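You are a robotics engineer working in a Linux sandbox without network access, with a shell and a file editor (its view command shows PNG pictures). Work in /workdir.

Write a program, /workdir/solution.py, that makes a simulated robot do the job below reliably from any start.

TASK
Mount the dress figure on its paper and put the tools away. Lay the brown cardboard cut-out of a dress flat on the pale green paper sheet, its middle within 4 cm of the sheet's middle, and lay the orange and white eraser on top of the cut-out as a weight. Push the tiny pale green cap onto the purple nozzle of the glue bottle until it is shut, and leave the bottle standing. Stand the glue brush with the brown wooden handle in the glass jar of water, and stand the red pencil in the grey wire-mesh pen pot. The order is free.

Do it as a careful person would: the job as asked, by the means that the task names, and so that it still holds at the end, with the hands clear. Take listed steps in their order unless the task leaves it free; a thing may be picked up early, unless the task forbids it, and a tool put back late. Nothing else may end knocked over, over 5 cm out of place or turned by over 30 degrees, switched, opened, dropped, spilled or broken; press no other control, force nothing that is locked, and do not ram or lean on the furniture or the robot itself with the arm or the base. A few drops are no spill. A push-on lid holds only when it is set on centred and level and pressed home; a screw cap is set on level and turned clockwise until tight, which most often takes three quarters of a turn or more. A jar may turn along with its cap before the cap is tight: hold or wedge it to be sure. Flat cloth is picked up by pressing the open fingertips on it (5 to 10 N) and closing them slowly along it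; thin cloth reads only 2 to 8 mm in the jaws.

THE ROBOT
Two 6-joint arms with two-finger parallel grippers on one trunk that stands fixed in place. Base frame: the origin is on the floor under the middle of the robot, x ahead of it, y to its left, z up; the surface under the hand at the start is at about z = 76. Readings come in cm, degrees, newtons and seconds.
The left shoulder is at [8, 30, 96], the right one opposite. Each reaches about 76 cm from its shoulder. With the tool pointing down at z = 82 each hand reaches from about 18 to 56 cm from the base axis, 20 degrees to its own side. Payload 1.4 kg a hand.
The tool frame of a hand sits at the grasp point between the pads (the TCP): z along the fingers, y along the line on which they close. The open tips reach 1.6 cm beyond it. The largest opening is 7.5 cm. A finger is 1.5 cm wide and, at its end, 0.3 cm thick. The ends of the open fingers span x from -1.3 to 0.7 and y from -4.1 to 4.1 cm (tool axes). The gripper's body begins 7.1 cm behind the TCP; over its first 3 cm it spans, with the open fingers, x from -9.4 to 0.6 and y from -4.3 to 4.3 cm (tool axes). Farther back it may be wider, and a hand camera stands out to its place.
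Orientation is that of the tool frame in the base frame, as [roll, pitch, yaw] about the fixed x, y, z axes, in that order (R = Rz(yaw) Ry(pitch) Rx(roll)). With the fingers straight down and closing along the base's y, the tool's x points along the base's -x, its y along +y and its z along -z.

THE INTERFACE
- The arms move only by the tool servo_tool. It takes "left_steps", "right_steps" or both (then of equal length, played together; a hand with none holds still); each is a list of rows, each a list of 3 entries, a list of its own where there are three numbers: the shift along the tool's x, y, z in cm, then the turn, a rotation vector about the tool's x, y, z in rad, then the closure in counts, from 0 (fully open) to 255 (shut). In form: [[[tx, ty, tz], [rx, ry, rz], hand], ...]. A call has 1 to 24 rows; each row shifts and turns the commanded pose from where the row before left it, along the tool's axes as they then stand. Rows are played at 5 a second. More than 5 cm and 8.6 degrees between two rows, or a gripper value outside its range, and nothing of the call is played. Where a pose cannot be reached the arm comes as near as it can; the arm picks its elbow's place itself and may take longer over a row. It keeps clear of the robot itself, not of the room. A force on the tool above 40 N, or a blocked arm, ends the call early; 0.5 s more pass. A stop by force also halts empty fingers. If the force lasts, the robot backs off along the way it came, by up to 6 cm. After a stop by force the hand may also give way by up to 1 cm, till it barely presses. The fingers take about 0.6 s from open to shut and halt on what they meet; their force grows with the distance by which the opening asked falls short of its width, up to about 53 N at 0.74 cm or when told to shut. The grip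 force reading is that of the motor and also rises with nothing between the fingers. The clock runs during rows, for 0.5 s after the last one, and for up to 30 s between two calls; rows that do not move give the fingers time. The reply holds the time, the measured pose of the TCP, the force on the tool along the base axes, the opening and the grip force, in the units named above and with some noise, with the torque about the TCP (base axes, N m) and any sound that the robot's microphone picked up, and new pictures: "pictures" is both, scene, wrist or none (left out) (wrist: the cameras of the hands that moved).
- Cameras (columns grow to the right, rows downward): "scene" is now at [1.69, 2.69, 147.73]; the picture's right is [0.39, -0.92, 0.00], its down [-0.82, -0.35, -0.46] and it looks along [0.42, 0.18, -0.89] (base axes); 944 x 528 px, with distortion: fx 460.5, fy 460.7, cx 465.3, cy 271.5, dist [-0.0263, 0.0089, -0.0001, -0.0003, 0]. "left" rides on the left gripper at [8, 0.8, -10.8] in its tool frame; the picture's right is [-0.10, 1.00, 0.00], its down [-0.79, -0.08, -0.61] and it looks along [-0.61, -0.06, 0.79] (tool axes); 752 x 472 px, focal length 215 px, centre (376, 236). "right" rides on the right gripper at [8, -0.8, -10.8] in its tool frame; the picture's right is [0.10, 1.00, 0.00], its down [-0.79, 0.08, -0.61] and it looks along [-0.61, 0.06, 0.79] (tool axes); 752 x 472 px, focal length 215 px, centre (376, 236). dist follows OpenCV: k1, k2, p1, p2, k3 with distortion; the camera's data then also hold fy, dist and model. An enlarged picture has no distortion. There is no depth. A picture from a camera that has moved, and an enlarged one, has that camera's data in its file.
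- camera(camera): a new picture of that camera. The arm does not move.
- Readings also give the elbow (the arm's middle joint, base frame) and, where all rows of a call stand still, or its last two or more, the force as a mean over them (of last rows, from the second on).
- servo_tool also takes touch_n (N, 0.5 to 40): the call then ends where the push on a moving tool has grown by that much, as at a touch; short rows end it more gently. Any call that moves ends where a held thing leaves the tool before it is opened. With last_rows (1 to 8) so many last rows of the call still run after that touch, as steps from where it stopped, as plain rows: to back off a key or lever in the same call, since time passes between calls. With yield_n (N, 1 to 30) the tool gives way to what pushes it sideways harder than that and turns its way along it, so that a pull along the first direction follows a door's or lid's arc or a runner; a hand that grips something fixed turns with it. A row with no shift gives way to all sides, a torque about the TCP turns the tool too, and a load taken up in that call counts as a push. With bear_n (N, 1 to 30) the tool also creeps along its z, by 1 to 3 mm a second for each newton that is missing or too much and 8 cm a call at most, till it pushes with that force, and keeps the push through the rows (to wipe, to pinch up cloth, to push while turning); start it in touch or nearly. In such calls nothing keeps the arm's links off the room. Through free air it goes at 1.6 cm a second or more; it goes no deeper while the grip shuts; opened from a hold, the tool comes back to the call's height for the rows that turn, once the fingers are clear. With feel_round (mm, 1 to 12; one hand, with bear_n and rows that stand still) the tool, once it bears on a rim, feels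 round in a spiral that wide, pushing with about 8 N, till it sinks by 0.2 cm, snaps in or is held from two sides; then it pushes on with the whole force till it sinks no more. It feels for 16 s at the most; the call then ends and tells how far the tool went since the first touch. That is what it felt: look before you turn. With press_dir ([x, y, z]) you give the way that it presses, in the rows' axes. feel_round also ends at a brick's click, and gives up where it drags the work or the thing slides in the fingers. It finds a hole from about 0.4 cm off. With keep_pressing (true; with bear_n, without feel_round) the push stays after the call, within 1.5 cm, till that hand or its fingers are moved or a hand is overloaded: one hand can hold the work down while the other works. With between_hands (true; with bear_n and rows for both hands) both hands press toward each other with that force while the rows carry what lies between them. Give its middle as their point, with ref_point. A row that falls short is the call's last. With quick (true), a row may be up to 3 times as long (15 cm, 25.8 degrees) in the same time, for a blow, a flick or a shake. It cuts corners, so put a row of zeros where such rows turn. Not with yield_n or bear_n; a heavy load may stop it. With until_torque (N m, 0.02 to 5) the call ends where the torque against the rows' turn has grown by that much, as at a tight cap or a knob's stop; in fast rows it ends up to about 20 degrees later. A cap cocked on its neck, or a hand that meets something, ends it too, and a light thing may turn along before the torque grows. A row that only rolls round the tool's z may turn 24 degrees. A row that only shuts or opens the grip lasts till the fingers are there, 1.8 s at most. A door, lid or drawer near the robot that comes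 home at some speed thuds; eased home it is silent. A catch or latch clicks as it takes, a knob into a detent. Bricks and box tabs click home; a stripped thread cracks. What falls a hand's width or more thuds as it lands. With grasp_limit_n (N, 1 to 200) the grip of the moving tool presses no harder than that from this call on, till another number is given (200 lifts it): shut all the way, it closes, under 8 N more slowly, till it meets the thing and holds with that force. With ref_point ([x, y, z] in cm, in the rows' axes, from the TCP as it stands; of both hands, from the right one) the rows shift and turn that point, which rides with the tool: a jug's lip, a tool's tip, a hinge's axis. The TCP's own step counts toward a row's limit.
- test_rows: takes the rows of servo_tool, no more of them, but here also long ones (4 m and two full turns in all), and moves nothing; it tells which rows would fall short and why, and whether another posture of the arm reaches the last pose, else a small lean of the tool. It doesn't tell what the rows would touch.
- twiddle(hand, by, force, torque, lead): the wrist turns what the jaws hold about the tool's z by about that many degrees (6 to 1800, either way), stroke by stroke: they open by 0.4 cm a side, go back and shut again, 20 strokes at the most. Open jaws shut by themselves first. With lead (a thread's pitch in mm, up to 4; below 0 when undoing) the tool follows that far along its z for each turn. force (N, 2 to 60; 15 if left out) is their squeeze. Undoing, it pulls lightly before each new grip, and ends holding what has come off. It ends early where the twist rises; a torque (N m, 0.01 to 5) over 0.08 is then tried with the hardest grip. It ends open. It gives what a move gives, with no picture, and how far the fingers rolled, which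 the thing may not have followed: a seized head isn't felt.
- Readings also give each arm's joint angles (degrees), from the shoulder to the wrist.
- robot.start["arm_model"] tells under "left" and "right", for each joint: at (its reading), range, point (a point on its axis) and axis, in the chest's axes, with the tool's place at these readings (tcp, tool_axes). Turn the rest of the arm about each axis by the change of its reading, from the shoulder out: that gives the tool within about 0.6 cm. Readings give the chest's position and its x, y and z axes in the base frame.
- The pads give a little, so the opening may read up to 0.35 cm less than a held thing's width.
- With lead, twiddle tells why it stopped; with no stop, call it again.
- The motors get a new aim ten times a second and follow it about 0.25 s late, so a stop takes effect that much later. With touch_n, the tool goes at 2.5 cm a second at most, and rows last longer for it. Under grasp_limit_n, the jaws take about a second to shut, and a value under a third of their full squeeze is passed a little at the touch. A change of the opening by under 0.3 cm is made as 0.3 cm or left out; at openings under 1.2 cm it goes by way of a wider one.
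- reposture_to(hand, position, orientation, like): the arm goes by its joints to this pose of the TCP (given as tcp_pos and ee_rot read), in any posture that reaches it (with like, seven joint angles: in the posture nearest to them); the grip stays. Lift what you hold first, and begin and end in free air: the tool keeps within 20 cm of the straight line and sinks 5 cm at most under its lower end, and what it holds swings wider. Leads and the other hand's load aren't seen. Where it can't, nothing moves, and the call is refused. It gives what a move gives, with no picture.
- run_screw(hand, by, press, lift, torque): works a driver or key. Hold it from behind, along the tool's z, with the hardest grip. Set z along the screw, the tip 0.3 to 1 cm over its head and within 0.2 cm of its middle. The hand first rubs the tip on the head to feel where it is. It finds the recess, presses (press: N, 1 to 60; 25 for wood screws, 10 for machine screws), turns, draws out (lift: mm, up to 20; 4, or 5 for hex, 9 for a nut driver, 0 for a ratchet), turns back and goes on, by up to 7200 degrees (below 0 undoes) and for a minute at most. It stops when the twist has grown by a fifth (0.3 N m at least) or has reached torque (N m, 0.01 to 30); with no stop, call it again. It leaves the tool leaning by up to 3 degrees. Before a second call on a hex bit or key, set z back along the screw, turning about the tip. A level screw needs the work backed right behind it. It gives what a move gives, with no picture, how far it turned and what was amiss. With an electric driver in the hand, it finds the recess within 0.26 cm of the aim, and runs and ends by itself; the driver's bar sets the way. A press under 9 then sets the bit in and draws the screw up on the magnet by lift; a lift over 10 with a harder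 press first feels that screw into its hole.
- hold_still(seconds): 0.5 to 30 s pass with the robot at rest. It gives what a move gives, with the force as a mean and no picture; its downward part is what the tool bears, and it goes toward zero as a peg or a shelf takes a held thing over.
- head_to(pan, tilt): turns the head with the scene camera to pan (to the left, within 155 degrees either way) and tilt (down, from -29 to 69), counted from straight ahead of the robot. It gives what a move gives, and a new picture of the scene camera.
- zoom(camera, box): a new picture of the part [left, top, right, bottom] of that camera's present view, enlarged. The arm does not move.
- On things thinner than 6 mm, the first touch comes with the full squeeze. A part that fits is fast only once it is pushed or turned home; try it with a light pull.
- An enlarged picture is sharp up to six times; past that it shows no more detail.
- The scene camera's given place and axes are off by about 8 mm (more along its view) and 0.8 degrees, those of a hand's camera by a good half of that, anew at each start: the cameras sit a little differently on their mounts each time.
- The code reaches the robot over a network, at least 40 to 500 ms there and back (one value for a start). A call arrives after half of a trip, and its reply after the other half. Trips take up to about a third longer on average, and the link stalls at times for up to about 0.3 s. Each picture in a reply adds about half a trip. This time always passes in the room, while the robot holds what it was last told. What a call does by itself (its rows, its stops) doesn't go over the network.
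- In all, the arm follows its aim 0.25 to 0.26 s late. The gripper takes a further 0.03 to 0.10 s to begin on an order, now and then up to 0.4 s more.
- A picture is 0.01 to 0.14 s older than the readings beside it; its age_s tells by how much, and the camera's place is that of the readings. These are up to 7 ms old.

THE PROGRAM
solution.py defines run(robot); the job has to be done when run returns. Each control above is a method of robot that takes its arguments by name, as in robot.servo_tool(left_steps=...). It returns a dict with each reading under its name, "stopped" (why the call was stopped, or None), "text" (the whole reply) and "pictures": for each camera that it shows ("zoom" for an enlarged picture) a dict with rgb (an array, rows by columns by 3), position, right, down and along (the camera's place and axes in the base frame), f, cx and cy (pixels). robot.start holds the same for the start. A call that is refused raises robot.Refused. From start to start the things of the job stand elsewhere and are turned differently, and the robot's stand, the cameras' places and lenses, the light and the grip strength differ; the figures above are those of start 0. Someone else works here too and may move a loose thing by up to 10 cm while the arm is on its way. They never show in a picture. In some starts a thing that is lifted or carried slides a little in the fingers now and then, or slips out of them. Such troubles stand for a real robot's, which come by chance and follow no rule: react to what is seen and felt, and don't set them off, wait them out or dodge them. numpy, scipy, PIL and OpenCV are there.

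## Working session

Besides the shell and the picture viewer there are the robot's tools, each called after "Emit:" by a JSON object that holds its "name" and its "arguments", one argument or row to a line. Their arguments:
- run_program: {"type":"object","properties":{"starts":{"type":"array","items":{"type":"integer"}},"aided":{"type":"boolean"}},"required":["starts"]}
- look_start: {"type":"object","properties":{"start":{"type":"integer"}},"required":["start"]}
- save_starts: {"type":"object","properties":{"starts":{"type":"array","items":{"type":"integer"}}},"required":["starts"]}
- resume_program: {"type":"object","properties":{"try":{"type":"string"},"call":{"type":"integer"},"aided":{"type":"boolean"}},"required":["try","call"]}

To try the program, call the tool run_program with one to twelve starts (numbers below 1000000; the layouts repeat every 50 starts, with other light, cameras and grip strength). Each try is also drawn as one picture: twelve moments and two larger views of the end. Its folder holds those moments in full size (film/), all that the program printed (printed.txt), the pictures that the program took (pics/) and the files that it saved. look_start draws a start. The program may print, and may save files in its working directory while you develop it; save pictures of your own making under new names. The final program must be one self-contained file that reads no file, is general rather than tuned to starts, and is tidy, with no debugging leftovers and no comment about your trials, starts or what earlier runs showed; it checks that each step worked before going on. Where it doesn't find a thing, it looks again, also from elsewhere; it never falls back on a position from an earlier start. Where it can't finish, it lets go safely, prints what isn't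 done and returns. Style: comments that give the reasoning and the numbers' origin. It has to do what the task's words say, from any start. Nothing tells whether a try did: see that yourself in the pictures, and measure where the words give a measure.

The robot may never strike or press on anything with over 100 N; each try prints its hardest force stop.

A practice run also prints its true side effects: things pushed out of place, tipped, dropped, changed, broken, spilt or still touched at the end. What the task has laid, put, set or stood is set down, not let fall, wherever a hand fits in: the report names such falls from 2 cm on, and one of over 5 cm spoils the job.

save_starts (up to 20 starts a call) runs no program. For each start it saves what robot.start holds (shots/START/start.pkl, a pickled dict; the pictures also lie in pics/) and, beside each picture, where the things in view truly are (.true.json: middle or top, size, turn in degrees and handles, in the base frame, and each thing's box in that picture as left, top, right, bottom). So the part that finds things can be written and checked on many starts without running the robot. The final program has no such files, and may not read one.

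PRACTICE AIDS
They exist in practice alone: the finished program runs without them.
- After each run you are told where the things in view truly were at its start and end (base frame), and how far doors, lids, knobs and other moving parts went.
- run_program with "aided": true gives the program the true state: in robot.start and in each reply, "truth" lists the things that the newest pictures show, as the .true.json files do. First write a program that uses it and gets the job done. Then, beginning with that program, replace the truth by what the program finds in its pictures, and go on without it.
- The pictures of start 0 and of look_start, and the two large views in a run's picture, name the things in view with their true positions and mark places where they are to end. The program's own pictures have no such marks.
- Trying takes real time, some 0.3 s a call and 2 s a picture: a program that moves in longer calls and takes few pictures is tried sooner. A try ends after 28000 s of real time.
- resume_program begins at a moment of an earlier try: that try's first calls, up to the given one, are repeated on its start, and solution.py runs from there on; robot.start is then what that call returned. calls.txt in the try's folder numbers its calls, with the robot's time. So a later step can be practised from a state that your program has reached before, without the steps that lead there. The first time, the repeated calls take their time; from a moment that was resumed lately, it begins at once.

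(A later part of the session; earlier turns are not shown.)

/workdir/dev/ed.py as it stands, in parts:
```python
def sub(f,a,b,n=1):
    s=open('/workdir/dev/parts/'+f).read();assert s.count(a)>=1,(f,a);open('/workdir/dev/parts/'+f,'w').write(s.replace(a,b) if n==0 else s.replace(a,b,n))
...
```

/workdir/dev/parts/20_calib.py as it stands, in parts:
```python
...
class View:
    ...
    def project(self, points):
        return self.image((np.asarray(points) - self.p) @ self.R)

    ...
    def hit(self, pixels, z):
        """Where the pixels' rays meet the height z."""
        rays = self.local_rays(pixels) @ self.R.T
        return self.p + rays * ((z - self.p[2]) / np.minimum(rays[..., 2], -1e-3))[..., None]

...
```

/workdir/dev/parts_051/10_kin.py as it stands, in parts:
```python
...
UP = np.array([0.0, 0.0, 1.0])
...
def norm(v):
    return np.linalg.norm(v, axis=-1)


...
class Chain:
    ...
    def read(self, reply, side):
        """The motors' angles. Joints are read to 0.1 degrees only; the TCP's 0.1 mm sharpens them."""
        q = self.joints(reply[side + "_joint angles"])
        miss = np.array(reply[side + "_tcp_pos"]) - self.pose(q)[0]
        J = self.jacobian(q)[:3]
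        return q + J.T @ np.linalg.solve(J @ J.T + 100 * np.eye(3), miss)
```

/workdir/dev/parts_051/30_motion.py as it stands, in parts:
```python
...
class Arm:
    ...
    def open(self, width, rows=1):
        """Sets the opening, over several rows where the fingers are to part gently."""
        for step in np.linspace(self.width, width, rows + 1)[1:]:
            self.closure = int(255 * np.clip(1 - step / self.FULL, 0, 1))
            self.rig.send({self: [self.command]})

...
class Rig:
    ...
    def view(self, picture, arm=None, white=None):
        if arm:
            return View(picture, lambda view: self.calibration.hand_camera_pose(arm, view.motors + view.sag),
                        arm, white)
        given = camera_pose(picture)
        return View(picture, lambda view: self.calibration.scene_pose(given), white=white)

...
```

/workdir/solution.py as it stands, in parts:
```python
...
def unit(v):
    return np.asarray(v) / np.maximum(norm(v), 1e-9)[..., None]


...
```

```bash
cd /workdir; sed -n 1,437p dev/parts/35_plan.py
```

```text
# ---------------------------------------------------------------- the steps

HOVER = 4.5                             # the hand looks from this far above a grasp
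LOW = 2.4                               # a height between the sheet's curled edge (1.4) and the robot's plate (4)
YAWS = rad(np.arange(0, 360, 10))
ON_EDGE = 1.6                           # the eraser is 2.2 cm wide and 1.2 thick: jaws that read less have it on edge


def held_at(tool, thing):
    """The thing's pose in the frame of the tool: a hold."""
    return Poses(apply(inverse(tool.R), thing.p - tool.p), inverse(tool.R) @ thing.R, tool.cost)


def tool_at(place, hold):
    """The tool's pose when the thing, held so, is at a place."""
    R = place.R @ inverse(hold.R)
    return Poses(place.p - apply(R, hold.p), R, place.cost + hold.cost)


class Grip:
    """How a thing is pinched off the table.

    The jaws come down at `opening`, shut with `squeeze` newtons and must then read between `widths`.
    The pads pass through the thing `height` above the table, at one of the `stations` (x along the
    thing, cost), with the tips `lowest` above the table; at 0 they feel for it.
    Tilts are about the line of closing, positive with the camera underneath, and cost 1 at `ease`.
    Rolls lift one finger above the other. Jaws that come down at a skew turn the thing as they shut;
    a tilt then helps to reach a thing that lies across the arm. Angles are in degrees.
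    """

    TILTS = (-20, -10, 0, 10, 20, 30, 40, 48)       # beyond these the hand's body meets the table

    def __init__(self, opening, widths, squeeze, stations, height, lowest, ease,
                 yaws=(0, 180), tilts=TILTS, rolls=(0,), skews=(0,)):
        self.opening, self.widths, self.squeeze, self.touches = opening, widths, squeeze, lowest == 0
        k, yaw, tilt, roll, skew = grid(range(len(stations)), rad(yaws), rad(tilts), rad(rolls), rad(skews))
        x, cost = np.array(stations, float)[k.astype(int)].T
        R = turn(2, yaw + skew) @ turn(0, roll) @ turn(1, -tilt) @ DOWN
        # The flat tip, 1.6 cm beyond the TCP, is 1.4 cm wide: a tilt puts its corner lower.
        tip = lowest + 0.68 * np.abs(R[:, 2, 0]) + 1.5 * np.abs(R[:, 2, 1])
        p = np.outer(x, [1, 0, 0]) + height * UP + R[..., 2] * ((tip - height) / R[:, 2, 2] - 1.6)[:, None]
        self.tools = Poses(p, R, cost + (tilt / rad(ease)) ** 2 + (roll / rad(10)) ** 2 + (skew / rad(35)) ** 2)


GRIPS = {
    # Across the waist or the stand's stem, and too lightly to buckle the card.
    # Tilted any further, the tips would hold the card's thin edge with their corners only.
    SHAPES["cut-out"]: Grip(5.0, (0.9, 4.2), 16, [(2.95, 0), (-5.8, 0.2)], 0.15, 0, 14, tilts=(-10, 0, 10)),
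    SHAPES["eraser"]: Grip(5.6, (0.7, 3.4), 15, [(0, 0)], 0.7, 0.2, 30,
                           rolls=(-10, 0, 10), skews=(-30, -15, 0, 15, 30)),
    # The tips stay above the rim, which goes down to the bottle's collar.
    SHAPES["cap"]: Grip(3.6, (0.6, 1.7), 30, [(0, 0)], 1.3, 0.8, 12, range(0, 360, 10), (-10, 0, 10, 20, 30)),
    # Leaning over its top, so that the hand is above it once it is upright again.
    SHAPES["fallen cap"]: Grip(3.6, (0.6, 1.7), 30, [(1.4, 0)], 0.62, 0, 90, tilts=(-20, 0, 20, 30, 40, 48)),
    # So far toward an end that the fingers stay above the vessel's rim.
    SHAPES["pencil"]: Grip(3.2, (0.25, 1.3), 40, [(x * s, cost) for x, cost in ((3.5, 0.3), (5, 0), (6.5, 0.5))
                                                  for s in (-1, 1)], 0.4, 0, 60),
    SHAPES["brush"]: Grip(3.2, (0.25, 1.4), 40, [(-3.5, 0.3), (-5, 0), (-6.5, 0.5)], 0.6, 0, 60),
}


def best_pose(space, tools, rise):
    """The tool poses' costs with the arm's strain added, there and `rise` above."""
    low, high = (space.chain.solve(tools.p + up * UP, tools.R) for up in (0, rise))
    cost = np.where(np.minimum(space.slack(low), space.slack(high)) > 2, tools.cost, np.inf)
    usable = np.isfinite(cost)
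    cost[usable] += space.strain(low[usable]) + 0.5 * space.strain(high[usable])
    return cost


def swung(tools, rise, ahead, yaw):
    """The tool poses lifted, moved away from the robot and turned about the vertical."""
    return Poses(tools.p + [ahead, 0, rise], turn(2, yaw) @ tools.R)


class Step:
    """Carrying a thing to a place on, or in, its target."""

    height = 0.05                       # of a flat thing's origin, once it lies on its target
    spare = 0.0                         # where it must not be pressed down, the hand stops this much short

    def __init__(self, thing, target, things):
        self.thing, self.target = thing, target
        self.others = [other for other in things if other is not thing]

    @property
    def sheltered(self):
        """Whether a flat thing must go partly under the robot's plate."""
        return self.thing.shape.flat and self.target is not None and self.target.p[0] < EDGE + 5

    @property
    def rise(self):
        """The thing comes down to its place from this far above."""
        return LOW - self.height if self.sheltered else 4.0

    @property
    def grip(self):
        return GRIPS[self.thing.shape]

    def holds(self):
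        shape = self.thing.shape
        return held_at(self.grip.tools, Poses(shape.level * UP, shape.rest))

    def ready(self):
        return self.thing.p is not None and self.target.p is not None

    def done(self):
        return self.ready() and self.thing.laid and self.met()

    def release_space(self, arm, hold):
        load = load_spheres(self.thing.shape, hold) if self.thing.shape.flat else NO_LOAD
        return Space(arm, self.others, self.grip.opening - 1.5, load)

    def on_sheet(self, tools):
        """For poses of the tool, whether an open fingertip would be over the sheet."""
        sheet = next(thing for thing in self.others if thing.name == "sheet")
        if sheet.p is None:
            return False
        tips = [tools.p + apply(tools.R, [0, side * self.grip.opening / 2, 1.6]) for side in (-1, 1)]
        return np.any(np.all(np.abs((tips - sheet.p) @ sheet.R[:, :2]) < np.add(SHEET, 1), -1), 0)

    def grasp_costs(self, arm, shift=0.0):
        """What it costs the arm to take each hold, were the thing shifted so far."""
        tools = tool_at(Poses(self.thing.p + shift, self.thing.R), self.holds())
        tools.cost += 2 * self.on_sheet(tools)
        return best_pose(Space(arm, self.others, self.grip.opening), tools, HOVER)

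    def release(self, arm, hold):
        """The best pose of the tool for setting the thing down; the nearer to straight down the better."""
        tools = tool_at(self.places(), Poses(hold.p, hold.R))
        tools.cost += (1 + tools.R[:, 2, 2]) ** 2
        space = self.release_space(arm, hold)
        tools.cost = best_pose(space, tools, self.rise)
        if np.isfinite(tools.cost).any():
            tools = tools[np.isfinite(tools.cost)]
            tools.cost += self.drawbacks(space, tools, hold)
        return tools[tools.cost.argmin()]

    def drawbacks(self, space, tools, hold):
        """Further costs of reachable poses for setting down: under the plate there must also be a way in."""
        costs, best = np.full(len(tools.p), np.inf), np.argsort(tools.cost)[:20]
        costs[best] = self.sheltered and np.min([
            best_pose(space, swung(tools[best], self.rise, ahead, yaw), HOVER)
            + best_pose(space, swung(tools[best], self.rise, ahead / 2, yaw / 2), 0)
            for ahead, yaw in Space.EXITS], 0) / 2
        return costs

    def plan(self, arms):
        """The cheapest way to do the step with one hold: (cost, arm, hold)."""
        holds, best = self.holds(), (np.inf, None, None)
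        for arm in arms:
            costs = self.grasp_costs(arm)
            for k in np.argsort(costs):
                if costs[k] >= best[0] - 0.1:
                    break
                cost = costs[k] + self.release(arm, holds[k]).cost
                if cost < best[0]:
                    best = cost, arm, holds[k]
        return best

    def set_down(self, arm, tool):
        """Lowers the thing till it is borne, and eases off; tells if it has come down to its place."""
        arm.slide(tool.p + 0.8 * UP, tool.R, 0.3)
        if self.spare:
            arm.slide(tool.p + self.spare * UP, tool.R, 0.1)
            arm.settle(tool.p + self.spare * UP, 0.5, 0.15)
        else:
            arm.touch_down(tool.p, tool.R)
            arm.lift_off()
        return True

    def leave(self, arm, tool):
        """Parts the fingers just enough, and rises slowly at first, as a tip may still be touching paper."""
        arm.open(arm.width + (1.4 if self.thing.shape.flat else 2.3), 2)
        arm.slide(arm.pose[0] + 0.6 * UP, tool.R, 0.05)
        arm.slide(arm.pose[0] + max(self.rise - 0.6, 2) * UP, tool.R)


class MountFigure(Step):
    text = "lay the cut-out on the sheet"
    spare = 0.35                        # pressing would ruck the paper up; it bulges, and heights are off, by 2 mm

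    def places(self):
        """The sheet's middle, or up to 2.6 cm off it where the arm needs that, or to bare the skirt for the weight."""
        yaw, off, way = grid(YAWS, [0, 1.3, 2.6], rad([-45, 0, 45]))
        p = self.target.p + off[:, None] * heading(way) + self.height * UP
        covered = np.maximum(EDGE + 4 - (p[:, 0] - 2.8 * np.cos(yaw)), 0)
        return Poses(p, turn(2, yaw), (off / 2.2) ** 2 + 2.5 * (covered - covered.min()))

    def met(self):
        """The task allows 4 cm; the rest is left for the error of measuring."""
        return norm(self.thing.p - self.target.p) < 3.5


class WeighDown(Step):
    text = "lay the eraser on the cut-out"
    height, spare = 0.9, 0.12

    def __init__(self, thing, mounting, things):
        super().__init__(thing, mounting.thing, things)
        self.mounting = mounting

    def ready(self):
        return super().ready() and self.mounting.done()

    def places(self):
        """On the skirt, the figure's broadest part, and best along the figure."""
        yaw, x = grid(YAWS, [-0.9, -2.0, -2.8, 0.2])
        p = self.target.p + np.outer(x, self.target.R[:, 0]) + self.height * UP
        return Poses(p, turn(2, yaw) @ self.target.R, 0.7 * np.sin(yaw) ** 2 + 0.5 * np.abs(x + 0.9))

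    def met(self):
        """The eraser's own middle, 1.2 cm to either side of its sleeve's, must be well within the skirt or the stem."""
        x, y, _ = np.transpose((self.thing.at(np.array([[-1.2], [1.2]])) - self.target.p) @ self.target.R)
        return np.all(np.abs(y) < np.interp(x, *np.transpose([(-6, 0)] + DRESS[4:]), 0, 0) - 0.5)


class CapBottle(Step):
    text = "push the cap onto the bottle"
    rise = 3.5

    def release_space(self, arm, hold):
        """The fingers are meant to come right up to the nozzle."""
        space = super().release_space(arm, hold)
        space.cylinders = [c for c in space.cylinders if norm(c[0] - self.target.at(SEAT)) > 2]
        return space

    def places(self):
        return Poses(np.tile(self.target.at(SEAT), (len(YAWS), 1)), turn(2, YAWS) @ UPRIGHT)

    def misfit(self, arm, tool, height):
        """How far the cap, its rim at this height, is off the nozzle's axis, and how much of that the camera sees.

        The band of collar and nozzle that shows before the rim tells it, by its middle and by its breadth.
        """
        foot = (arm.pose[0] - tool.p) * [1, 1, 0] + self.target.p
        view, cap = arm.rig.zoom(arm.rig.look(arm), foot + SEAT * UP, 4), foot + height * UP
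        toward, steep = unit((view.p - cap) * [1, 1, 0]), unit(view.p - cap)[2]
        if not 0.35 < steep < 0.95 or toward @ tool.R[:, 0] < 0:
            return np.zeros(3), 0.0     # a hand that has stood a fallen cap up may not see the collar so
        due = ((view.hit(view.project(foot + 1.12 * toward + 9.3 * UP), cap[2]) - cap) @ toward - 0.75) * steep
        side, step = np.cross(UP, toward), 0.05
        x, y = grid(0.75 + np.arange(-1.2, due + 1.2, step) / steep, np.arange(-2.5, 2.5, step))
        pixels = view.project(cap + np.outer(x, toward) + np.outer(y, side))
        purple, band = (sample(view.colour(name), pixels) > 0.5 for name in ("purple", "collar"))
        aside = -y[purple].sum() / (purple.sum() + 40)          # a mere sliver, a tenth of a cm2, tells little
        short = due - step * np.sum(band & (np.abs(y + aside) < step / 2))
        short *= abs(aside) < 0.9       # else the cap is not before the nozzle at all
        return short / steep * toward + aside * side, np.hypot(short, aside)

    def thread(self, arm, tool, seat):
        """Lowers the cap lightly over the nozzle; returns None if it is on, and else how far off it is."""
        tip = seat + (TIP - SEAT) * UP
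        arm.inch(tip + 0.7 * UP, tool.R)
        arm.settle(tip + 0.7 * UP, 0.1, 0.3)
        arm.inch(tip - 1.2 * UP, pace=0.08)
        if arm.pose[0][2] > tip[2] - 0.45:      # the rim has met the tip
            return self.misfit(arm, tool, TIP)[0]
        arm.inch(seat - 0.5 * UP, pace=0.08)
        off, seen = self.misfit(arm, tool, SEAT + 0.15)
        return off if seen > 0.55 else None     # the nozzle either centres the cap or keeps it 1.1 cm off

    def set_down(self, arm, tool):
        """Threads the cap on, then pushes along the bottle's axis till it snaps. A push beside it would fell it."""
        # The jaws squeeze the cap away from the hand's camera, the more so when they are tilted.
        seat = tool.p + unit(tool.R[:, 0] * [1, 1, 0]) * (0.14 - 0.8 * tool.R[2, 0])
        arm.rig.heard.clear()
        for _ in range(3):
            off = self.thread(arm, tool, seat)
            if off is None:
                break
            arm.slide(arm.pose[0] * [1, 1, 0] + (seat[2] + TIP - SEAT + 0.9) * UP, tool.R, 0.15)
            seat = seat - off / max(norm(off) / 0.8, 1)         # any more is the light bottle giving way
        else:
            return False
        for force in (20, 26, 32):      # push fits take up to 30 N
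            arm.push(arm.chain.solve(seat, tool.R), force)
            if any("snap" in sound for sound in arm.rig.heard):
                self.thing.fast, self.target.shape = True, SHAPES["shut bottle"]
                self.target.shapes, self.target.shown = [self.target.shape], np.inf
                return True
        return False

    def done(self):
        return self.thing.fast and self.target.p is not None


class StandIn(Step):
    """Stands a stick in a vessel, its +x end down (the brush's bristles)."""

    def __init__(self, thing, target, things):
        super().__init__(thing, target, things)
        self.text = f"stand the {thing.name} in the {target.name}"
        self.depth = target.shape.bulk[0][1]

    @property
    def rise(self):
        return self.depth + 2.0

    def places(self):
        """The lower end just above the bottom; a lean keeps the shaft and that end equally far from the wall."""
        flips = np.arange(0, 6, self.thing.shape.symmetry)
        yaw, lean, side, flip = grid(YAWS, rad([-18, 0, 10, 18]), rad([-15, 0, 15]), flips)
        down = turn(2, yaw) @ turn(0, side) @ turn(1, np.pi / 2 - lean)
        axis = down[..., 0]
        foot = self.target.p + 1.0 * UP - axis * [1, 1, 0] / axis[:, 2:] * (self.depth - 1) / 2
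        cost = (np.arccos(-axis[:, 2]) / rad(15) - 1) ** 2      # at a slant of 15 degrees it hardly topples on release
        return Poses(foot - self.thing.shape.bulk[0][1] * axis, down @ turn(2, flip), cost)

    def drawbacks(self, space, tools, hold):
        """Above the vessel the head should see the stick, to tell if it has pivoted."""
        return 2 * space.obscurity(space.chain.solve(tools.p + self.rise * UP, tools.R), hold)

    def set_down(self, arm, tool):
        """Goes in slowly, and no further if the end meets the rim: the soft arm then lags behind."""
        arm.slide(tool.p + (self.depth - 2.5) * UP, tool.R, 0.15)
        return arm.pose[0][2] < tool.p[2] + self.depth - 1.8 and super().set_down(arm, tool)

    def leave(self, arm, tool):
        """Draws back along the fingers, as the stick may come to lean on one of them."""
        arm.open(self.grip.opening, 2)
        arm.slide(arm.pose[0] + UP - 4 * tool.R[:, 2], tool.R)

    def met(self):
        return abs(self.thing.R[2, 0]) > 0.7 and norm((self.thing.p - self.target.p)[:2]) < 5


class SetAside(Step):
    """Puts a step's thing on bare table, best where and how that step is easy with a new hold."""

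    def __init__(self, step, arms, room):
        super().__init__(step.thing, None, step.others)
        arms = arms if step.target and step.target.p is not None else []
        shape, holds = step.thing.shape, step.holds()
        x, y, yaw = grid(np.arange(26, 55, 4), np.arange(-40, 41, 4), YAWS[::3])
        p = np.column_stack([x, y, np.full(len(x), TABLE + shape.level)])
        width = np.min([room(p + s * shape.reach * heading(yaw)) for s in np.linspace(-1, 1, 5)], 0)
        spots = Poses(p, turn(2, yaw) @ shape.rest)[width >= min(4.0, np.sort(width)[-50])]
        onward = np.full(len(spots.p), 20.0)
        for arm in arms:
            later = np.array([step.release(arm, holds[k]).cost for k in range(len(holds.p))])
            for k in np.argsort(later + holds.cost)[:4]:
                cost = best_pose(Space(arm, self.others, self.grip.opening), tool_at(spots, holds[k]), HOVER)
                onward = np.minimum(onward, cost + later[k])
        spots.cost = onward
        self.spots = spots[np.argsort(onward)[:400]]

    def places(self):
        return self.spots


class ShowFace(SetAside):
    """Sets aside an eraser that stands on its edge, with a broad face toward the head."""

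    def __init__(self, step, arms, room):
        super().__init__(step, arms, room)
        self.spots.cost += 8 * (1 - np.abs(np.sum(unit(arms[0].rig.eye - self.spots.p) * self.spots.R[..., 1], -1)))


class LayFlat(SetAside):
    """Takes an eraser on its edge by the top 0.8 cm, and lets it go leaning so that a given side comes up."""

    grip = Grip(5.0, (0.7, ON_EDGE), 15, [(0, 0)], 1.7, 1.3, 14, tilts=(-10, 0, 10))

    def __init__(self, step, arms, room, side):
        """The lean is well beyond the 29 degrees at which it would balance; its lower edge is on the table."""
        super().__init__(step, arms, room)
        lean = turn(0, rad(48) * np.sign(side @ step.thing.R[:, 1]))
        self.spots = Poses(self.spots.p + 0.25 * UP, self.spots.R @ lean, self.spots.cost)

    def leave(self, arm, tool):
        """Draws back along the fingers first, as rising would stand it up again."""
        self.thing.p = None
        arm.open(3.6, 3)
        arm.slide(arm.pose[0] - 3 * tool.R[:, 2], tool.R, 0.2)
        arm.slide(arm.pose[0] + 3 * UP, tool.R)


def tips_at(point, R, cost=0.0):
    """Poses of the shut tool that put the lowest corner of its tips at a point."""
    corner = -np.tanh(10 * R[..., 2, :]) * [0.68, 0.3, 0] + 1.6 * UP
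    return Poses(point - apply(R, corner), R, cost)


def strokes(space, starts, stride):
    """Leads the tips on from each start (point, attitude, cost) by equal strides, turning the hand as it needs.

    After each stride it yields the cheapest path so far, with its mean cost.
    """
    (points, R, fixed), each = starts, np.arange(len(starts[0]))
    turns = rad(6) * np.vstack([np.zeros(3), np.eye(3), -np.eye(3), np.transpose(grid(*[[-1, 1]] * 3))])
    path = [tips_at(points, R, best_pose(space, tips_at(points, R), HOVER))]
    while np.isfinite(path[-1].cost).any():
        options = tips_at(points + len(path) * stride, rot(turns)[:, None] @ path[-1].R, 2 * norm(turns)[:, None])
        options.cost = best_pose(space, options, HOVER)
        path.append(options[options.cost.argmin(0), each])
        costs = fixed + 2 * np.mean([poses.cost for poses in path], 0)
        k = costs.argmin()
        yield Poses([poses.p[k] for poses in path], [poses.R[k] for poses in path], costs[k])


def plan_rake(step, arms, room):
    """The best way to rake a flat thing along with the shut fingertips: (cost, arm, holds along the way).

    The tips may lean out over it from any side, so they reach farther than a pinch, which must lie across it.
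    They go down 1.2 cm behind it or, where they cannot, on its edge, and then have to trust to friction.
    """
    thing, best = step.thing, (np.inf, None, None)
    width, body = thing.shape.edges[0].points[:, 1].max(), load_spheres(thing.shape, thing.pose)
    for skew, arm, side in itertools.product(rad([0, -17, 17, -34, 34, -50, 50]), arms, rad([90, -90])):
        way, out = thing.R @ heading(side + skew), thing.p - arm.chain.base
        yaw, tilt, spin, behind = grid(np.arctan2(out[1], out[0]) + rad(np.arange(-50, 51, 10)),
                                       rad([20, 35, 45, 50, 55, 59, 63]), rad(np.arange(-120, 121, 20)), [0.3, 1.2])
        points = thing.p * [1, 1, 0] + TABLE * UP - np.outer(width + behind, way) / np.cos(skew)
        R = turn(2, yaw) @ turn(1, -tilt) @ DOWN @ turn(2, spin)
        fixed = (tilt / rad(60)) ** 2 + (skew / rad(45)) ** 2 + 3 * (1.2 - behind)
        space = Space(arm, step.others, 0.0)
        costs = best_pose(space, tips_at(points, R, fixed), HOVER)
        if costs.min() >= best[0]:
            continue
        k = np.argsort(costs)[:8]
        for path in itertools.islice(strokes(space, (points[k], R[k], fixed[k]), 1.5 * way), 2, 7, 2):
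            shift = (1.5 * len(path.p) - 2.7) * way
            # Raked at a skew, the thing goes somewhere between the stroke's way and straight across itself.
            swept = body[:, :3] + np.linspace(0, [shift, thing.R[:, 1] * (thing.R[:, 1] @ shift)], 4)[1:, :, None]
            gaps = [(norm((swept - other.p)[..., :2]) - body[:, 3]).min(-1) - other.shape.reach
                    for other in step.others if other.standing]
            knocks = sum(ramp(gap, 0.5, -2).mean() for gap in gaps)
            # Till a pinch can take it, the thing should at least come nearer.
            onward = min(14 + norm(out + shift) - norm(out), *(step.grasp_costs(other, shift).min() for other in arms))
            cramped = ramp((room(body[:, :3] + shift) - body[:, 3]).min(), 2.5, -0.5)
            cost = path.cost[0] + 8 * knocks + 4 * cramped + onward / 2
            if cost < best[0]:
                best = cost, arm, held_at(path, thing)
    return best
```

```bash
cd /workdir; cat dev/t_mis.py; cat dev/cap_hook.py; cat dev/build.sh; cat dev/ed.py; cat dev/ends.py; cat dev/parts/50_job.py
```

```text
import glob,pickle,types
exec(''.join(open(f).read() for f in sorted(glob.glob('/workdir/dev/parts/*.py'))))
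np.set_printoptions(suppress=True,precision=2,linewidth=200)
N=types.SimpleNamespace;import sys
on=[]
for f in sorted(glob.glob('/workdir/dev/misset/'+(sys.argv[1] if sys.argv[1:] else '')+'*')):
  for r in pickle.load(open(f,'rb')):
    z=r['zoom'];v=View(dict(rgb=z['rgb'],f=z['f'][0],cx=z['c'][0],cy=z['c'][1]),lambda v:(z['p'],z['R']),white=z['white'])
    arm=N(pose=r['pose'],rig=N(zoom=lambda *a:v,look=lambda *a:v));s=N(target=N(p=r['target']));tool=Poses(*r['tool'])
    r['h']=TIP if r['cap']['centre'][2]>89 else 11.05;off,seen=CapBottle.misfit(s,arm,tool,r['h'])
    a=unit(tool.R[:,0]*[1,1,0]);A=np.array([a,np.cross(UP,a),UP]);t=A@(np.array(r['cap']['centre'])-np.array(r['bottle']['centre'])*[1,1,0]-[0,0,77.15])
    if r['h']<12 and norm(t[:2])<0.6: on.append((r['run'][-2:],*(A@off)[:2],seen))
    else: print(r['run'][-2:],'tip' if r['h']>12 else 'low',(A@off)[:2],round(seen,2),'true',t,r['bottle']['tilt'])
for n in sorted({o[0] for o in on}):
    o=np.array([x[1:] for x in on if x[0]==n]);print('ON',n,len(o),o.min(0),o.max(0))

_init=Job.__init__
def _i(s,r):
    _init(s,r);s.steps=s.steps[2:3]
Job.__init__=_i
def _mis(r,s,arm,tool,h):
    a=unit(tool.R[:,0]*[1,1,0]);A=np.array([a,np.cross(UP,a),UP]);c,b=_true('cap'),_true('bottle')
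    dbg('   MISFIT',h,(A@r[0])[:2],round(float(r[1]),2),'true',A@(np.array(c[0])-np.array(b[0])*[1,1,0]-[0,0,77.15]),'tilts',c[2],b[2],'bel z',round(float(arm.pose[0][2]-tool.p[2]+SEAT),2),s.thing.fast or any(arm.rig.heard))
_wrap(CapBottle,'misfit',_mis)
_sd=CapBottle.set_down
def _sd2(s,arm,tool):
    a=unit(tool.R[:,0]*[1,1,0]);b=np.cross(UP,a);th=CapBottle.thread;push=Arm.push
    class Stop(Exception): pass
    def nopush(*a): raise Stop
    if not hasattr(s,'tested'):
        s.tested=1;dbg('TILT',round(float(np.degrees(np.arcsin(tool.R[2,0])))))
        for e in ([0,0],[1.05,0],[-.85,.3],[.3,-.9]):
            dbg('  inject',e);Arm.push=nopush
            CapBottle.thread=lambda s,arm,tool,seat:th(s,arm,tool,seat+e[0]*a+e[1]*b)
            try: _sd(s,arm,tool);dbg('  GAVE UP')
            except Stop: pass
            Arm.push,CapBottle.thread=push,th
            if any('snap' in x for x in arm.rig.heard): dbg('  SNAPPED EARLY');s.thing.fast=True;s.target.shape=SHAPES['shut bottle'];s.target.shapes=[s.target.shape];return True
            arm.slide(arm.pose[0]*[1,1,0]+(tool.p[2]+3.0)*UP,tool.R,0.15)
    return _sd(s,arm,tool)
CapBottle.set_down=_sd2
#!/bin/bash
cd /workdir; cat dev/parts/*.py dev/rec.py dev/tail.py > solution.py; python3 -c "import ast;ast.parse(open('solution.py').read())"
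def sub(f,a,b,n=1):
    s=open('/workdir/dev/parts/'+f).read();assert s.count(a)>=1,(f,a);open('/workdir/dev/parts/'+f,'w').write(s.replace(a,b) if n==0 else s.replace(a,b,n))
def between(f,a,b,new):
    s=open('/workdir/dev/parts/'+f).read();i=s.index(a);j=s.index(b,i) if b else len(s);open('/workdir/dev/parts/'+f,'w').write(s[:i]+new+s[j:])
# usage: ends.py RUNPREFIX : montage of the last head picture of each try (middle part), enlarged
import glob,sys,cv2,numpy as np
tiles=[]
for run in sorted(glob.glob(f'/workdir/runs/{sys.argv[1]}*')):
    im=cv2.imread(sorted(glob.glob(run+'/pics/*_scene.png'))[-1])
    c=cv2.resize(im[130:440,370:680],(400,400),interpolation=cv2.INTER_CUBIC)
    cv2.putText(c,run.split('start')[1],(5,22),0,0.8,(0,0,255),2);tiles.append(c)
while len(tiles)%4: tiles.append(0*tiles[0])
cv2.imwrite(f'/workdir/dev/ends_{sys.argv[1]}.png',np.vstack([np.hstack(tiles[i:i+4]) for i in range(0,len(tiles),4)]))


# ---------------------------------------------------------------- the job

class Job:
    """Does the steps one by one, looking after each, and tries again what is not done."""

    TRIES = 9                           # for each step, counting the moves that only prepare it
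    EASY = 4.5                          # a plan that costs more is near a limit or an obstacle

    def __init__(self, robot):
        # The standing things are sought first, so that no part of theirs is taken for a small thing.
        self.things = things = [Thing(name) for name in ("bottle", "pot", "jar", "sheet", "cut-out", "eraser",
                                                         "pencil", "brush")] + [Thing("cap", "fallen cap")]
        bottle, pot, jar, sheet, figure, eraser, pencil, brush, cap = things
        self.rig = Rig(robot)
        self.scout = Scout(self.rig, things)
        self.mounting = MountFigure(figure, sheet, things)
        self.weighing = WeighDown(eraser, self.mounting, things)
        # The sticks come last, as they make the vessels taller.
        self.steps = [self.mounting, self.weighing, CapBottle(cap, bottle, things),
                      StandIn(pencil, pot, things), StandIn(brush, jar, things)]
        self.held = None                # (step, arm, hold) while a thing is in a hand

    def approach(self, thing, arm, hold, opening, leeway):
        """Brings the hand to 2 cm above its hold on a thing; returns the thing's pose that the hand goes by.

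        That is the pose as measured from above or, where the arm is at the end of its room,
        one that is up to `leeway` nearer to the pose planned for.
        """
        planned, shape = thing.pose, thing.shape
        tool = tool_at(planned, hold)
        arm.open(opening)
        arm.travel(Space(arm, self.things, opening), arm.chain.solve(tool.p + HOVER * UP, tool.R))
        if not self.scout.measure(thing, arm):
            thing.shown = np.inf
            raise Trouble(f"the {thing.name} is not to be seen from above")
        shares, turned = np.linspace(0, 1, 9)[:, None], rotvec(planned.R @ thing.R.T)
        places = Poses(thing.p + shares * (planned.p - thing.p), rot(shares * turned) @ thing.R)
        tools = tool_at(places, hold)
        costs = best_pose(Space(arm, [other for other in self.things if other is not thing], opening), tools, HOVER)
        off = norm(tools.p - tools.p[0]) / leeway
        best = np.argmin(np.where(off <= 1, costs + 3 * off, np.inf))
        if thing.shape is not shape or norm(turned) > rad(20) or not costs[best] < costs[-1] + 3:
            raise Trouble(f"the {thing.name} lies otherwise than planned for")
        arm.slide(tools.p[best] + 2.0 * UP, tools.R[best])
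        arm.settle(tools.p[best] + 2.0 * UP, 0.15, 0.7)
        thing.shown, thing.laid, thing.vessel = np.inf, False, None
        return places[best]

    def rake(self, thing, arm, holds):
        """Draws the fingertips through `holds`, bearing down with 2.5 N and pulling against 1.5 N of friction."""
        path = tool_at(self.approach(thing, arm, holds[0], 0.0, 1.0), holds)
        tool, path = path[0], path[1:]
        arm.touch_down(tool.p, tool.R)
        stroke = (path.p[-1] - tool.p) * [1, 1, 0]
        commands = arm.commands(arm.reach(path.p + (arm.pose[0] - tool.p) * UP, path.R), 0.2)
        self.rig.send({arm: list(commands + arm.lead(1.5 * unit(stroke) - 2.5 * UP))})
        thing.p = thing.p + stroke - 1.2 * unit(stroke)
        arm.slide(path.p[-1] + HOVER * UP, path.R[-1])

    def gripping(self, step, arm):
        return arm.closure == 255 and step.grip.widths[0] < arm.width < step.grip.widths[1]

    def carrying(self):
        """The room for the loaded arm. A flat thing is kept low where the way is known to be free."""
        step, arm, hold = self.held
        known = all(other.p is not None or other.fast for other in step.others)
        floor = TABLE + 3 if step.thing.shape.flat and known else Space.FLOOR
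        return Space(arm, step.others, arm.width, load_spheres(step.thing.shape, hold), floor)

    def pick(self, step, arm, hold):
        thing, grip = step.thing, step.grip
        if arm is None:
            raise Trouble(f"no arm can take the {thing.name} to its place")
        tool = tool_at(self.approach(thing, arm, hold, grip.opening, 0.5), hold)
        if grip.touches:
            arm.touch_down(tool.p, tool.R)
            if step.on_sheet(tool):
                arm.lift_off()          # tips that bear on paper would bunch it up and take it along
        else:
            arm.slide(tool.p, tool.R, 0.15)
            arm.settle(tool.p, 0.15, 0.25)
        hold = held_at(Poses(*arm.pose), thing)
        hold.p[1] = 0                   # the jaws centre what they shut on
        arm.shut(grip.squeeze)
        if not self.gripping(step, arm):
            raise Trouble(f"the jaws did not close on the {thing.name}")
        self.held = step, arm, hold
        lifts = tool.p + np.outer([HOVER, LOW - thing.shape.level], UP)
        gaps = self.carrying().gaps(arm.reach(lifts, tool.R))[0]
        arm.slide(lifts[int(gaps[0] < min(0.8, gaps[1] - 0.3))], tool.R)

    def bring(self, step):
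        """Carries the held thing to above its place, and returns the tool's pose for setting it down."""
        thing, target = step.thing, step.target
        trusted = step.sheltered        # the plate and the arm hide that target, and each way in is a risk
        for _ in range(6):
            _, arm, hold = self.held
            tool = step.release(arm, hold)
            if not np.isfinite(tool.cost):
                raise Trouble(f"this hold does not take the {thing.name} to its place")
            space, above = self.carrying(), arm.reach(tool.p + step.rise * UP, tool.R)
            changed = None
            if thing.shape.stick and space.obscurity(above, hold) > Scout.DIM:
                self.scout.make_way(space, above, lambda q: space.obscurity(q, hold))
                changed = self.scout.slid(thing, arm, hold)
            if not changed:
                arm.travel(space, above, 0.7)
                arm.settle(tool.p + step.rise * UP, 0.25, 0.6)
                changed = self.scout.slid(thing, arm, hold)
            if not self.gripping(step, arm):
                raise Trouble(f"the {thing.name} has slipped out")
            if changed:
                self.held = step, arm, changed
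                continue
            if target is None:
                return tool
            before = target.p
            if not self.scout.measure(target, arm) and not trusted:      # it has been moved, or the arm hides it
                if not self.scout.refind(target, space):
                    raise Trouble(f"the {target.name} is not where it was")
                trusted = norm(target.p - before) < 1.2
            elif norm(target.p - before) < 1.2:
                return Poses(tool.p + target.p - before, tool.R)
        raise Trouble(f"the {thing.name} or its place keeps shifting")

    def put(self, step):
        """Sets the held thing down; it is let go only if it has come down well, and its target is still there."""
        thing, target = step.thing, step.target
        for attempt in range(3):
            tool = self.bring(step)
            _, arm, hold = self.held
            with contextlib.suppress(Trouble):
                if step.set_down(arm, tool) and (attempt > 0 or target is None or thing.fast or not (
                        self.scout.remains(target, arm) < 0.45 or self.scout.slid(thing, arm, hold))):
                    break
            arm.slide(tool.p + step.rise * UP, tool.R, 0.2)     # straight back, out of the vessel or off the nozzle
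        else:
            raise Trouble(f"the {thing.name} does not go into its place")
        thing.p, thing.R = None if thing.fast else tool.p + tool.R @ hold.p, tool.R @ hold.R
        thing.laid, thing.vessel = True, target if isinstance(step, StandIn) else None
        self.held = None
        step.leave(arm, tool)

    def right_eraser(self):
        """Lays the held eraser, which has been tipped onto its edge, flat on the table with its print up again."""
        arms, eraser = self.rig.arms, self.weighing.thing
        self.put(ShowFace(self.weighing, arms, self.scout.room()))
        self.scout.review()
        if eraser.p is None:
            raise Trouble("the eraser is not where it was set down")
        laying = LayFlat(self.weighing, arms, self.scout.room(), self.scout.printed_side(eraser))
        self.pick(laying, *laying.plan(arms)[1:])
        self.put(laying)

    def work(self, step):
        """Does a step, or where that is hard a move that makes it easier."""
        arms, room = self.rig.arms, self.scout.room()
        if step is self.mounting and self.weighing.thing.p is not None and self.weighing.met():
            step = SetAside(self.weighing, arms, room)          # the figure is to be laid anew, under its weight
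        if step.thing.shape.flat and min(step.grasp_costs(arm).min() for arm in arms) > self.EASY:
            cost, *rake = plan_rake(step, arms, room)
            if cost < step.plan(arms)[0] + 2:
                return self.rake(step.thing, *rake)
        cost, arm, hold = step.plan(arms)
        if cost > self.EASY and step.target:
            relay = SetAside(step, arms, room)
            other, *grasp = relay.plan(arms)
            if other < min(cost - 2, 20):
                step, (arm, hold) = relay, grasp
        self.pick(step, arm, hold)
        if step.thing is self.weighing.thing and arm.width < ON_EDGE:
            self.right_eraser()
        else:
            self.put(step)

    def let_go(self):
        """After trouble: sets down what is still held, and lifts the open hands off the table."""
        if self.held:
            step, arm, _ = self.held
            self.rig.send({arm: [arm.command]}, rest=3)         # jaws that have lost their thing need time to shut
            if self.gripping(step, arm):
                try:
                    self.put(SetAside(step, self.rig.arms, self.scout.room()))
                except Trouble:
                    p, R = arm.pose
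                    if self.gripping(step, arm):
                        arm.touch_down(p, R, p[2] - TABLE)
            if self.held:
                self.held, step.thing.p = None, None
        for arm in self.rig.arms:
            p, R = arm.pose
            if arm.closure == 255:
                arm.open(min(arm.width + 2.5, arm.FULL), 2)
            if p[2] < TABLE + HOVER:
                arm.slide(p + 3 * UP, R)

    def do(self):
        tries, troubled = dict.fromkeys(self.steps, 0), False
        for _ in range((self.TRIES + 1) * len(self.steps)):
            try:
                if troubled:
                    troubled = False
                    self.let_go()
                self.scout.review()
                due = [step for step in self.steps if step.ready() and not step.done() and tries[step] < self.TRIES]
                if not due:
                    break
                tries[due[0]] += 1
                self.work(due[0])
            except (Trouble, ValueError) as trouble:        # numpy's ValueError: nothing was left to choose from
                print(f"Looking again: {trouble}")
                troubled = True
        undone = [step.text for step in self.steps if not step.done()]
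        print("Not done: " + "; ".join(undone) if undone else "Done: all five steps are checked.")


def run(robot):
    Job(robot).do()
```

```bash
cd /workdir; python3 dev/t_mis.py 2>&1 | grep -v "^.. low" | head -120
```

```text
14 tip [ 0.59 -0.31] 0.64 true [ 1.08 -0.19 12.85] 3
14 tip [0.39 0.55] 0.65 true [ 0.84  0.16 12.85] 4
14 tip [-0.57 -0.71] 0.88 true [ 0.72 -0.53 12.75] 2
29 tip [0.83 0.01] 0.71 true [ 0.86  0.07 12.75] 2
29 tip [0.28 0.56] 0.61 true [ 0.63  0.65 12.75] 2
29 tip [ 0.57 -0.41] 0.64 true [ 0.76 -0.28 12.75] 2
46 tip [0.49 0.03] 0.26 true [ 0.47 -0.17 12.85] 4
46 tip [0.22 0.38] 0.41 true [ 0.14  0.38 12.85] 3
46 tip [ 0.39 -0.05] 0.19 true [ 0.21 -0.29 12.85] 5
46 tip [-0.32 -0.14] 0.22 true [-0.64 -0.3  12.85] 3
46 tip [-0.6  -0.11] 0.33 true [-0.96 -0.29 12.85] 3
46 tip [ 0.48 -0.24] 0.32 true [ 0.34 -0.55 12.85] 3
14 tip [ 0.27 -0.43] 0.5 true [ 0.34 -0.37 12.75] 1
14 tip [-0.03  0.05] 0.06 true [-0.3   0.05 12.35] 0
14 tip [-0.41 -0.71] 0.8 true [ 0.64 -0.42 12.85] 1
22 tip [0.5  0.07] 0.47 true [ 0.58 -0.09 12.85] 1
22 tip [-0.16 -0.01] 0.15 true [-0.35 -0.1  12.75] 2
22 tip [-0.05 -0.99] 1.0 true [ 0.74 -1.14 12.65] 3
31 tip [ 0.7  -0.21] 0.69 true [ 0.8  -0.29 12.85] 1
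57 tip [-0.27  0.4 ] 0.46 true [-0.46  0.4  12.75] 2
57 tip [-0.31 -0.01] 0.27 true [-0.58 -0.09 12.75] 2
57 tip [-1.09 -0.88] 1.28 true [ 0.69 -0.98 12.45] 3
80 tip [-0.52  0.19] 0.29 true [-1.03  0.02 12.85] 4
80 tip [-0.29  0.22] 0.25 true [-0.94 -0.03 12.85] 5
80 tip [ 0.23 -0.47] 0.47 true [ 0.03 -0.94 12.85] 5
25 tip [-0.21 -0.89] 0.92 true [ 0.22 -0.67 12.75] 2
61 tip [ 0.25 -0.9 ] 0.93 true [ 0.61 -1.13 12.75] 4
ON 14 12 [-0.   -0.02  0.08] [0.15 0.14 0.17]
ON 22 4 [ 0.06 -0.07  0.08] [0.19 0.01 0.19]
ON 25 4 [-0.02 -0.15  0.04] [ 0.16 -0.03  0.21]
ON 29 8 [ 0.09 -0.05  0.08] [ 0.23 -0.    0.19]
ON 31 5 [ 0.04 -0.1   0.1 ] [ 0.19 -0.04  0.19]
ON 46 7 [ 0.09 -0.04  0.05] [0.28 0.06 0.15]
ON 57 4 [0.11 0.   0.1 ] [0.25 0.04 0.21]
ON 61 5 [-0.    0.05  0.05] [0.05 0.12 0.13]
ON 80 5 [ 0.23 -0.02  0.11] [0.44 0.07 0.21]
ON 83 10 [-0.04 -0.03  0.07] [0.3  0.11 0.28]
```

```bash
cd /workdir; grep -n "def unit" -A4 dev/parts/10_kin.py; grep -n "^SEAT\|^TIP\|SEAT, TIP\|TIP, SEAT" dev/parts/*.py
cat > /tmp/e.py <<'E'
exec(open('/workdir/dev/ed.py').read())
sub('35_plan.py',"""        due = ((view.hit(view.project(foot + 1.12 * toward + 9.3 * UP), cap[2]) - cap) @ toward - 0.75) * steep
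""","""        # The band should reach from the collar's lower edge (radius 1.1, height 9.3) to the rim (0.75, and blur).
        due = ((view.hit(view.project(foot + 1.12 * toward + 9.3 * UP), cap[2]) - cap) @ toward - 0.85) * steep
""")
sub('35_plan.py',"short *= abs(aside) < 0.9       # else","short *= abs(aside) < 0.68      # else")
sub('35_plan.py',"""            seat = seat - off / max(norm(off) / 0.8, 1)         # any more is the light bottle giving way
""","""            # Any less would not have missed, and any more is the light bottle giving way.
            seat = seat - off * np.clip(norm(off), 0.35, 0.8) / (norm(off) + 1e-6)
""")
E
python3 /tmp/e.py; python3 dev/t_mis.py 2>&1
```

```text
39:def unit(v):
40-    return np.asarray(v) / np.maximum(norm(v), 1e-9)[..., None]
41-
42-
43-def turn(axis, angle):
dev/parts/25_see.py:148:SEAT, TIP = 10.9, 12.8                  # the heights of the shut cap's rim and of the nozzle's tip
14 tip [ 0.49 -0.33] 0.57 true [ 1.08 -0.19 12.85] 3
14 tip [0.29 0.53] 0.59 true [ 0.84  0.16 12.85] 4
14 low [0.78 0.12] 0.73 true [ 1.32 -0.03 10.75] 1
14 low [0.82 0.12] 0.76 true [ 2.   -0.15 10.45] 0
14 low [0.78 0.1 ] 0.73 true [ 1.41 -0.04 10.75] 1
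14 low [-1.52 -0.16] 1.4 true [-0.96 -0.24 10.85] 2
14 low [ 0.18 -1.42] 1.43 true [ 0.38 -1.29 10.75] 0
14 tip [-0.67 -0.73] 0.95 true [ 0.72 -0.53 12.75] 2
29 tip [0.73 0.  ] 0.62 true [ 0.86  0.07 12.75] 2
29 tip [0.18 0.56] 0.58 true [ 0.63  0.65 12.75] 2
29 low [1.07 0.04] 0.91 true [ 1.28  0.03 10.75] 0
29 low [-1.81 -0.14] 1.53 true [-1.01 -0.19 10.85] 0
29 low [ 0.11 -1.36] 1.36 true [ 0.03 -1.28 10.85] 1
29 tip [ 0.47 -0.42] 0.58 true [ 0.76 -0.28 12.75] 2
46 tip [0.39 0.04] 0.21 true [ 0.47 -0.17 12.85] 4
46 tip [0.12 0.39] 0.4 true [ 0.14  0.38 12.85] 3
46 low [1.38 0.33] 0.81 true [ 1.2   0.1  10.85] 1
46 tip [ 0.29 -0.04] 0.14 true [ 0.21 -0.29 12.85] 5
46 tip [-0.42 -0.13] 0.26 true [-0.64 -0.3  12.85] 3
46 tip [-0.7 -0.1] 0.38 true [-0.96 -0.29 12.85] 3
46 low [-0.07 -1.28] 1.28 true [ 0.07 -1.3  10.85] 1
46 tip [ 0.38 -0.23] 0.29 true [ 0.34 -0.55 12.85] 3
14 low [0.74 0.08] 0.69 true [ 1.26 -0.33 10.85] 0
14 tip [ 0.18 -0.44] 0.47 true [ 0.34 -0.37 12.75] 1
14 tip [-0.13  0.04] 0.13 true [-0.3   0.05 12.35] 0
14 low [-1.45  0.08] 1.35 true [-1.14 -0.1  10.85] 2
14 low [ 0.12 -1.37] 1.38 true [ 0.48 -1.3  10.85] 0
14 tip [-0.51 -0.72] 0.86 true [ 0.64 -0.42 12.85] 1
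22 low [ 0.8  -0.11] 0.74 true [ 1.15 -0.18 10.85] 1
22 tip [0.4  0.08] 0.38 true [ 0.58 -0.09 12.85] 1
22 tip [-0.26 -0.01] 0.24 true [-0.35 -0.1  12.75] 2
22 low [-1.47  0.62] 1.46 true [-1.04  0.48 10.85] 1
22 tip [-0.05 -0.99] 1.0 true [ 0.74 -1.14 12.65] 3
31 tip [ 0.6 -0.2] 0.6 true [ 0.8  -0.29 12.85] 1
31 low [-1.4   0.35] 1.34 true [-1.23  0.26 10.85] 2
31 low [-0.16 -1.43] 1.44 true [ 0.1  -1.27 10.85] 1
57 low [ 1.05 -0.03] 0.9 true [ 1.15  0.18 10.85] 0
57 low [-0.01 -0.95] 0.95 true [ 1.56 -0.78 11.65] 0
57 low [1.09 0.02] 0.93 true [ 1.22  0.11 10.85] 0
57 tip [-0.37  0.41] 0.51 true [-0.46  0.4  12.75] 2
57 tip [-0.41 -0.01] 0.35 true [-0.58 -0.09 12.75] 2
57 tip [ 0.02 -0.86] 0.86 true [ 0.69 -0.98 12.45] 3
80 low [1.68 0.13] 0.83 true [ 1.17  0.02 10.85] 1
80 tip [-0.62  0.19] 0.33 true [-1.03  0.02 12.85] 4
80 tip [-0.39  0.22] 0.28 true [-0.94 -0.03 12.85] 5
80 tip [ 0.13 -0.46] 0.46 true [ 0.03 -0.94 12.85] 5
25 low [ 0.77 -0.17] 0.73 true [ 1.1   0.09 10.95] 1
25 low [-1.41  0.7 ] 1.46 true [-1.01  0.53 10.85] 1
25 tip [-0.21 -0.89] 0.92 true [ 0.22 -0.67 12.75] 2
61 low [0.78 0.12] 0.73 true [ 1.12  0.   10.85] 1
61 low [-1.65  0.37] 1.57 true [-1.05  0.39 10.95] 1
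61 tip [ 0.25 -0.9 ] 0.93 true [ 0.61 -1.13 12.75] 4
83 low [0.75 0.01] 0.7 true [ 1.46 -0.27 10.85] 4
83 low [0.78 0.02] 0.72 true [ 1.22  0.1  10.85] 1
83 low [0.74 0.48] 0.84 true [ 0.77  0.13 10.95] 6
83 low [ 0.14 -1.06] 1.07 true [ 0.25 -0.96 10.95] 2
83 low [0.03 1.3 ] 1.3 true [-0.56  1.02 10.85] 4
83 low [-1.15  0.54] 1.2 true [-0.88  0.28 10.95] 5
83 low [ 0.02 -1.32] 1.32 true [ 0.59 -1.38 10.85] 3
83 low [ 0.08 -1.  ] 1.01 true [ 1.11 -0.88 11.05] 0
83 low [-0.02  1.5 ] 1.5 true [ 0.37  0.83 10.95] 7
83 low [-0.05  1.4 ] 1.4 true [ 0.66  0.54 10.95] 8
83 low [ 0.06 -1.21] 1.21 true [ 0.46 -1.19 10.85] 2
83 low [ 0.06 -1.08] 1.08 true [ 1.2  -0.93 11.05] 0
ON 14 12 [-0.1  -0.03  0.01] [0.06 0.12 0.13]
ON 22 4 [-0.04 -0.06  0.05] [0.09 0.02 0.1 ]
ON 25 4 [-0.12 -0.13  0.04] [ 0.06 -0.01  0.14]
ON 29 8 [-0.01 -0.06  0.03] [ 0.13 -0.01  0.11]
ON 31 5 [-0.06 -0.08  0.03] [ 0.09 -0.03  0.1 ]
ON 46 7 [-0.01 -0.04  0.01] [0.18 0.07 0.1 ]
ON 57 4 [0.01 0.01 0.02] [0.15 0.04 0.13]
ON 61 5 [-0.1   0.04  0.1 ] [-0.05  0.11  0.13]
ON 80 5 [ 0.13 -0.02  0.06] [0.34 0.08 0.16]
ON 83 10 [-0.14 -0.03  0.03] [0.2  0.09 0.19]
```

```bash
cd /workdir; cat > /tmp/e.py <<'E'
exec(open('/workdir/dev/ed.py').read())
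sub('35_plan.py',"seat = seat - off * np.clip(norm(off), 0.35, 0.8) / (norm(off) + 1e-6)","seat = seat - unit(off) * np.clip(norm(off), 0.35, 0.8)")
sub('35_plan.py',"return off if seen > 0.55 else None     #","return off if seen > 0.5 else None      #")
E
python3 /tmp/e.py; sh dev/build.sh; cat dev/cap_hook.py >> solution.py
```

```text
(no output)
```

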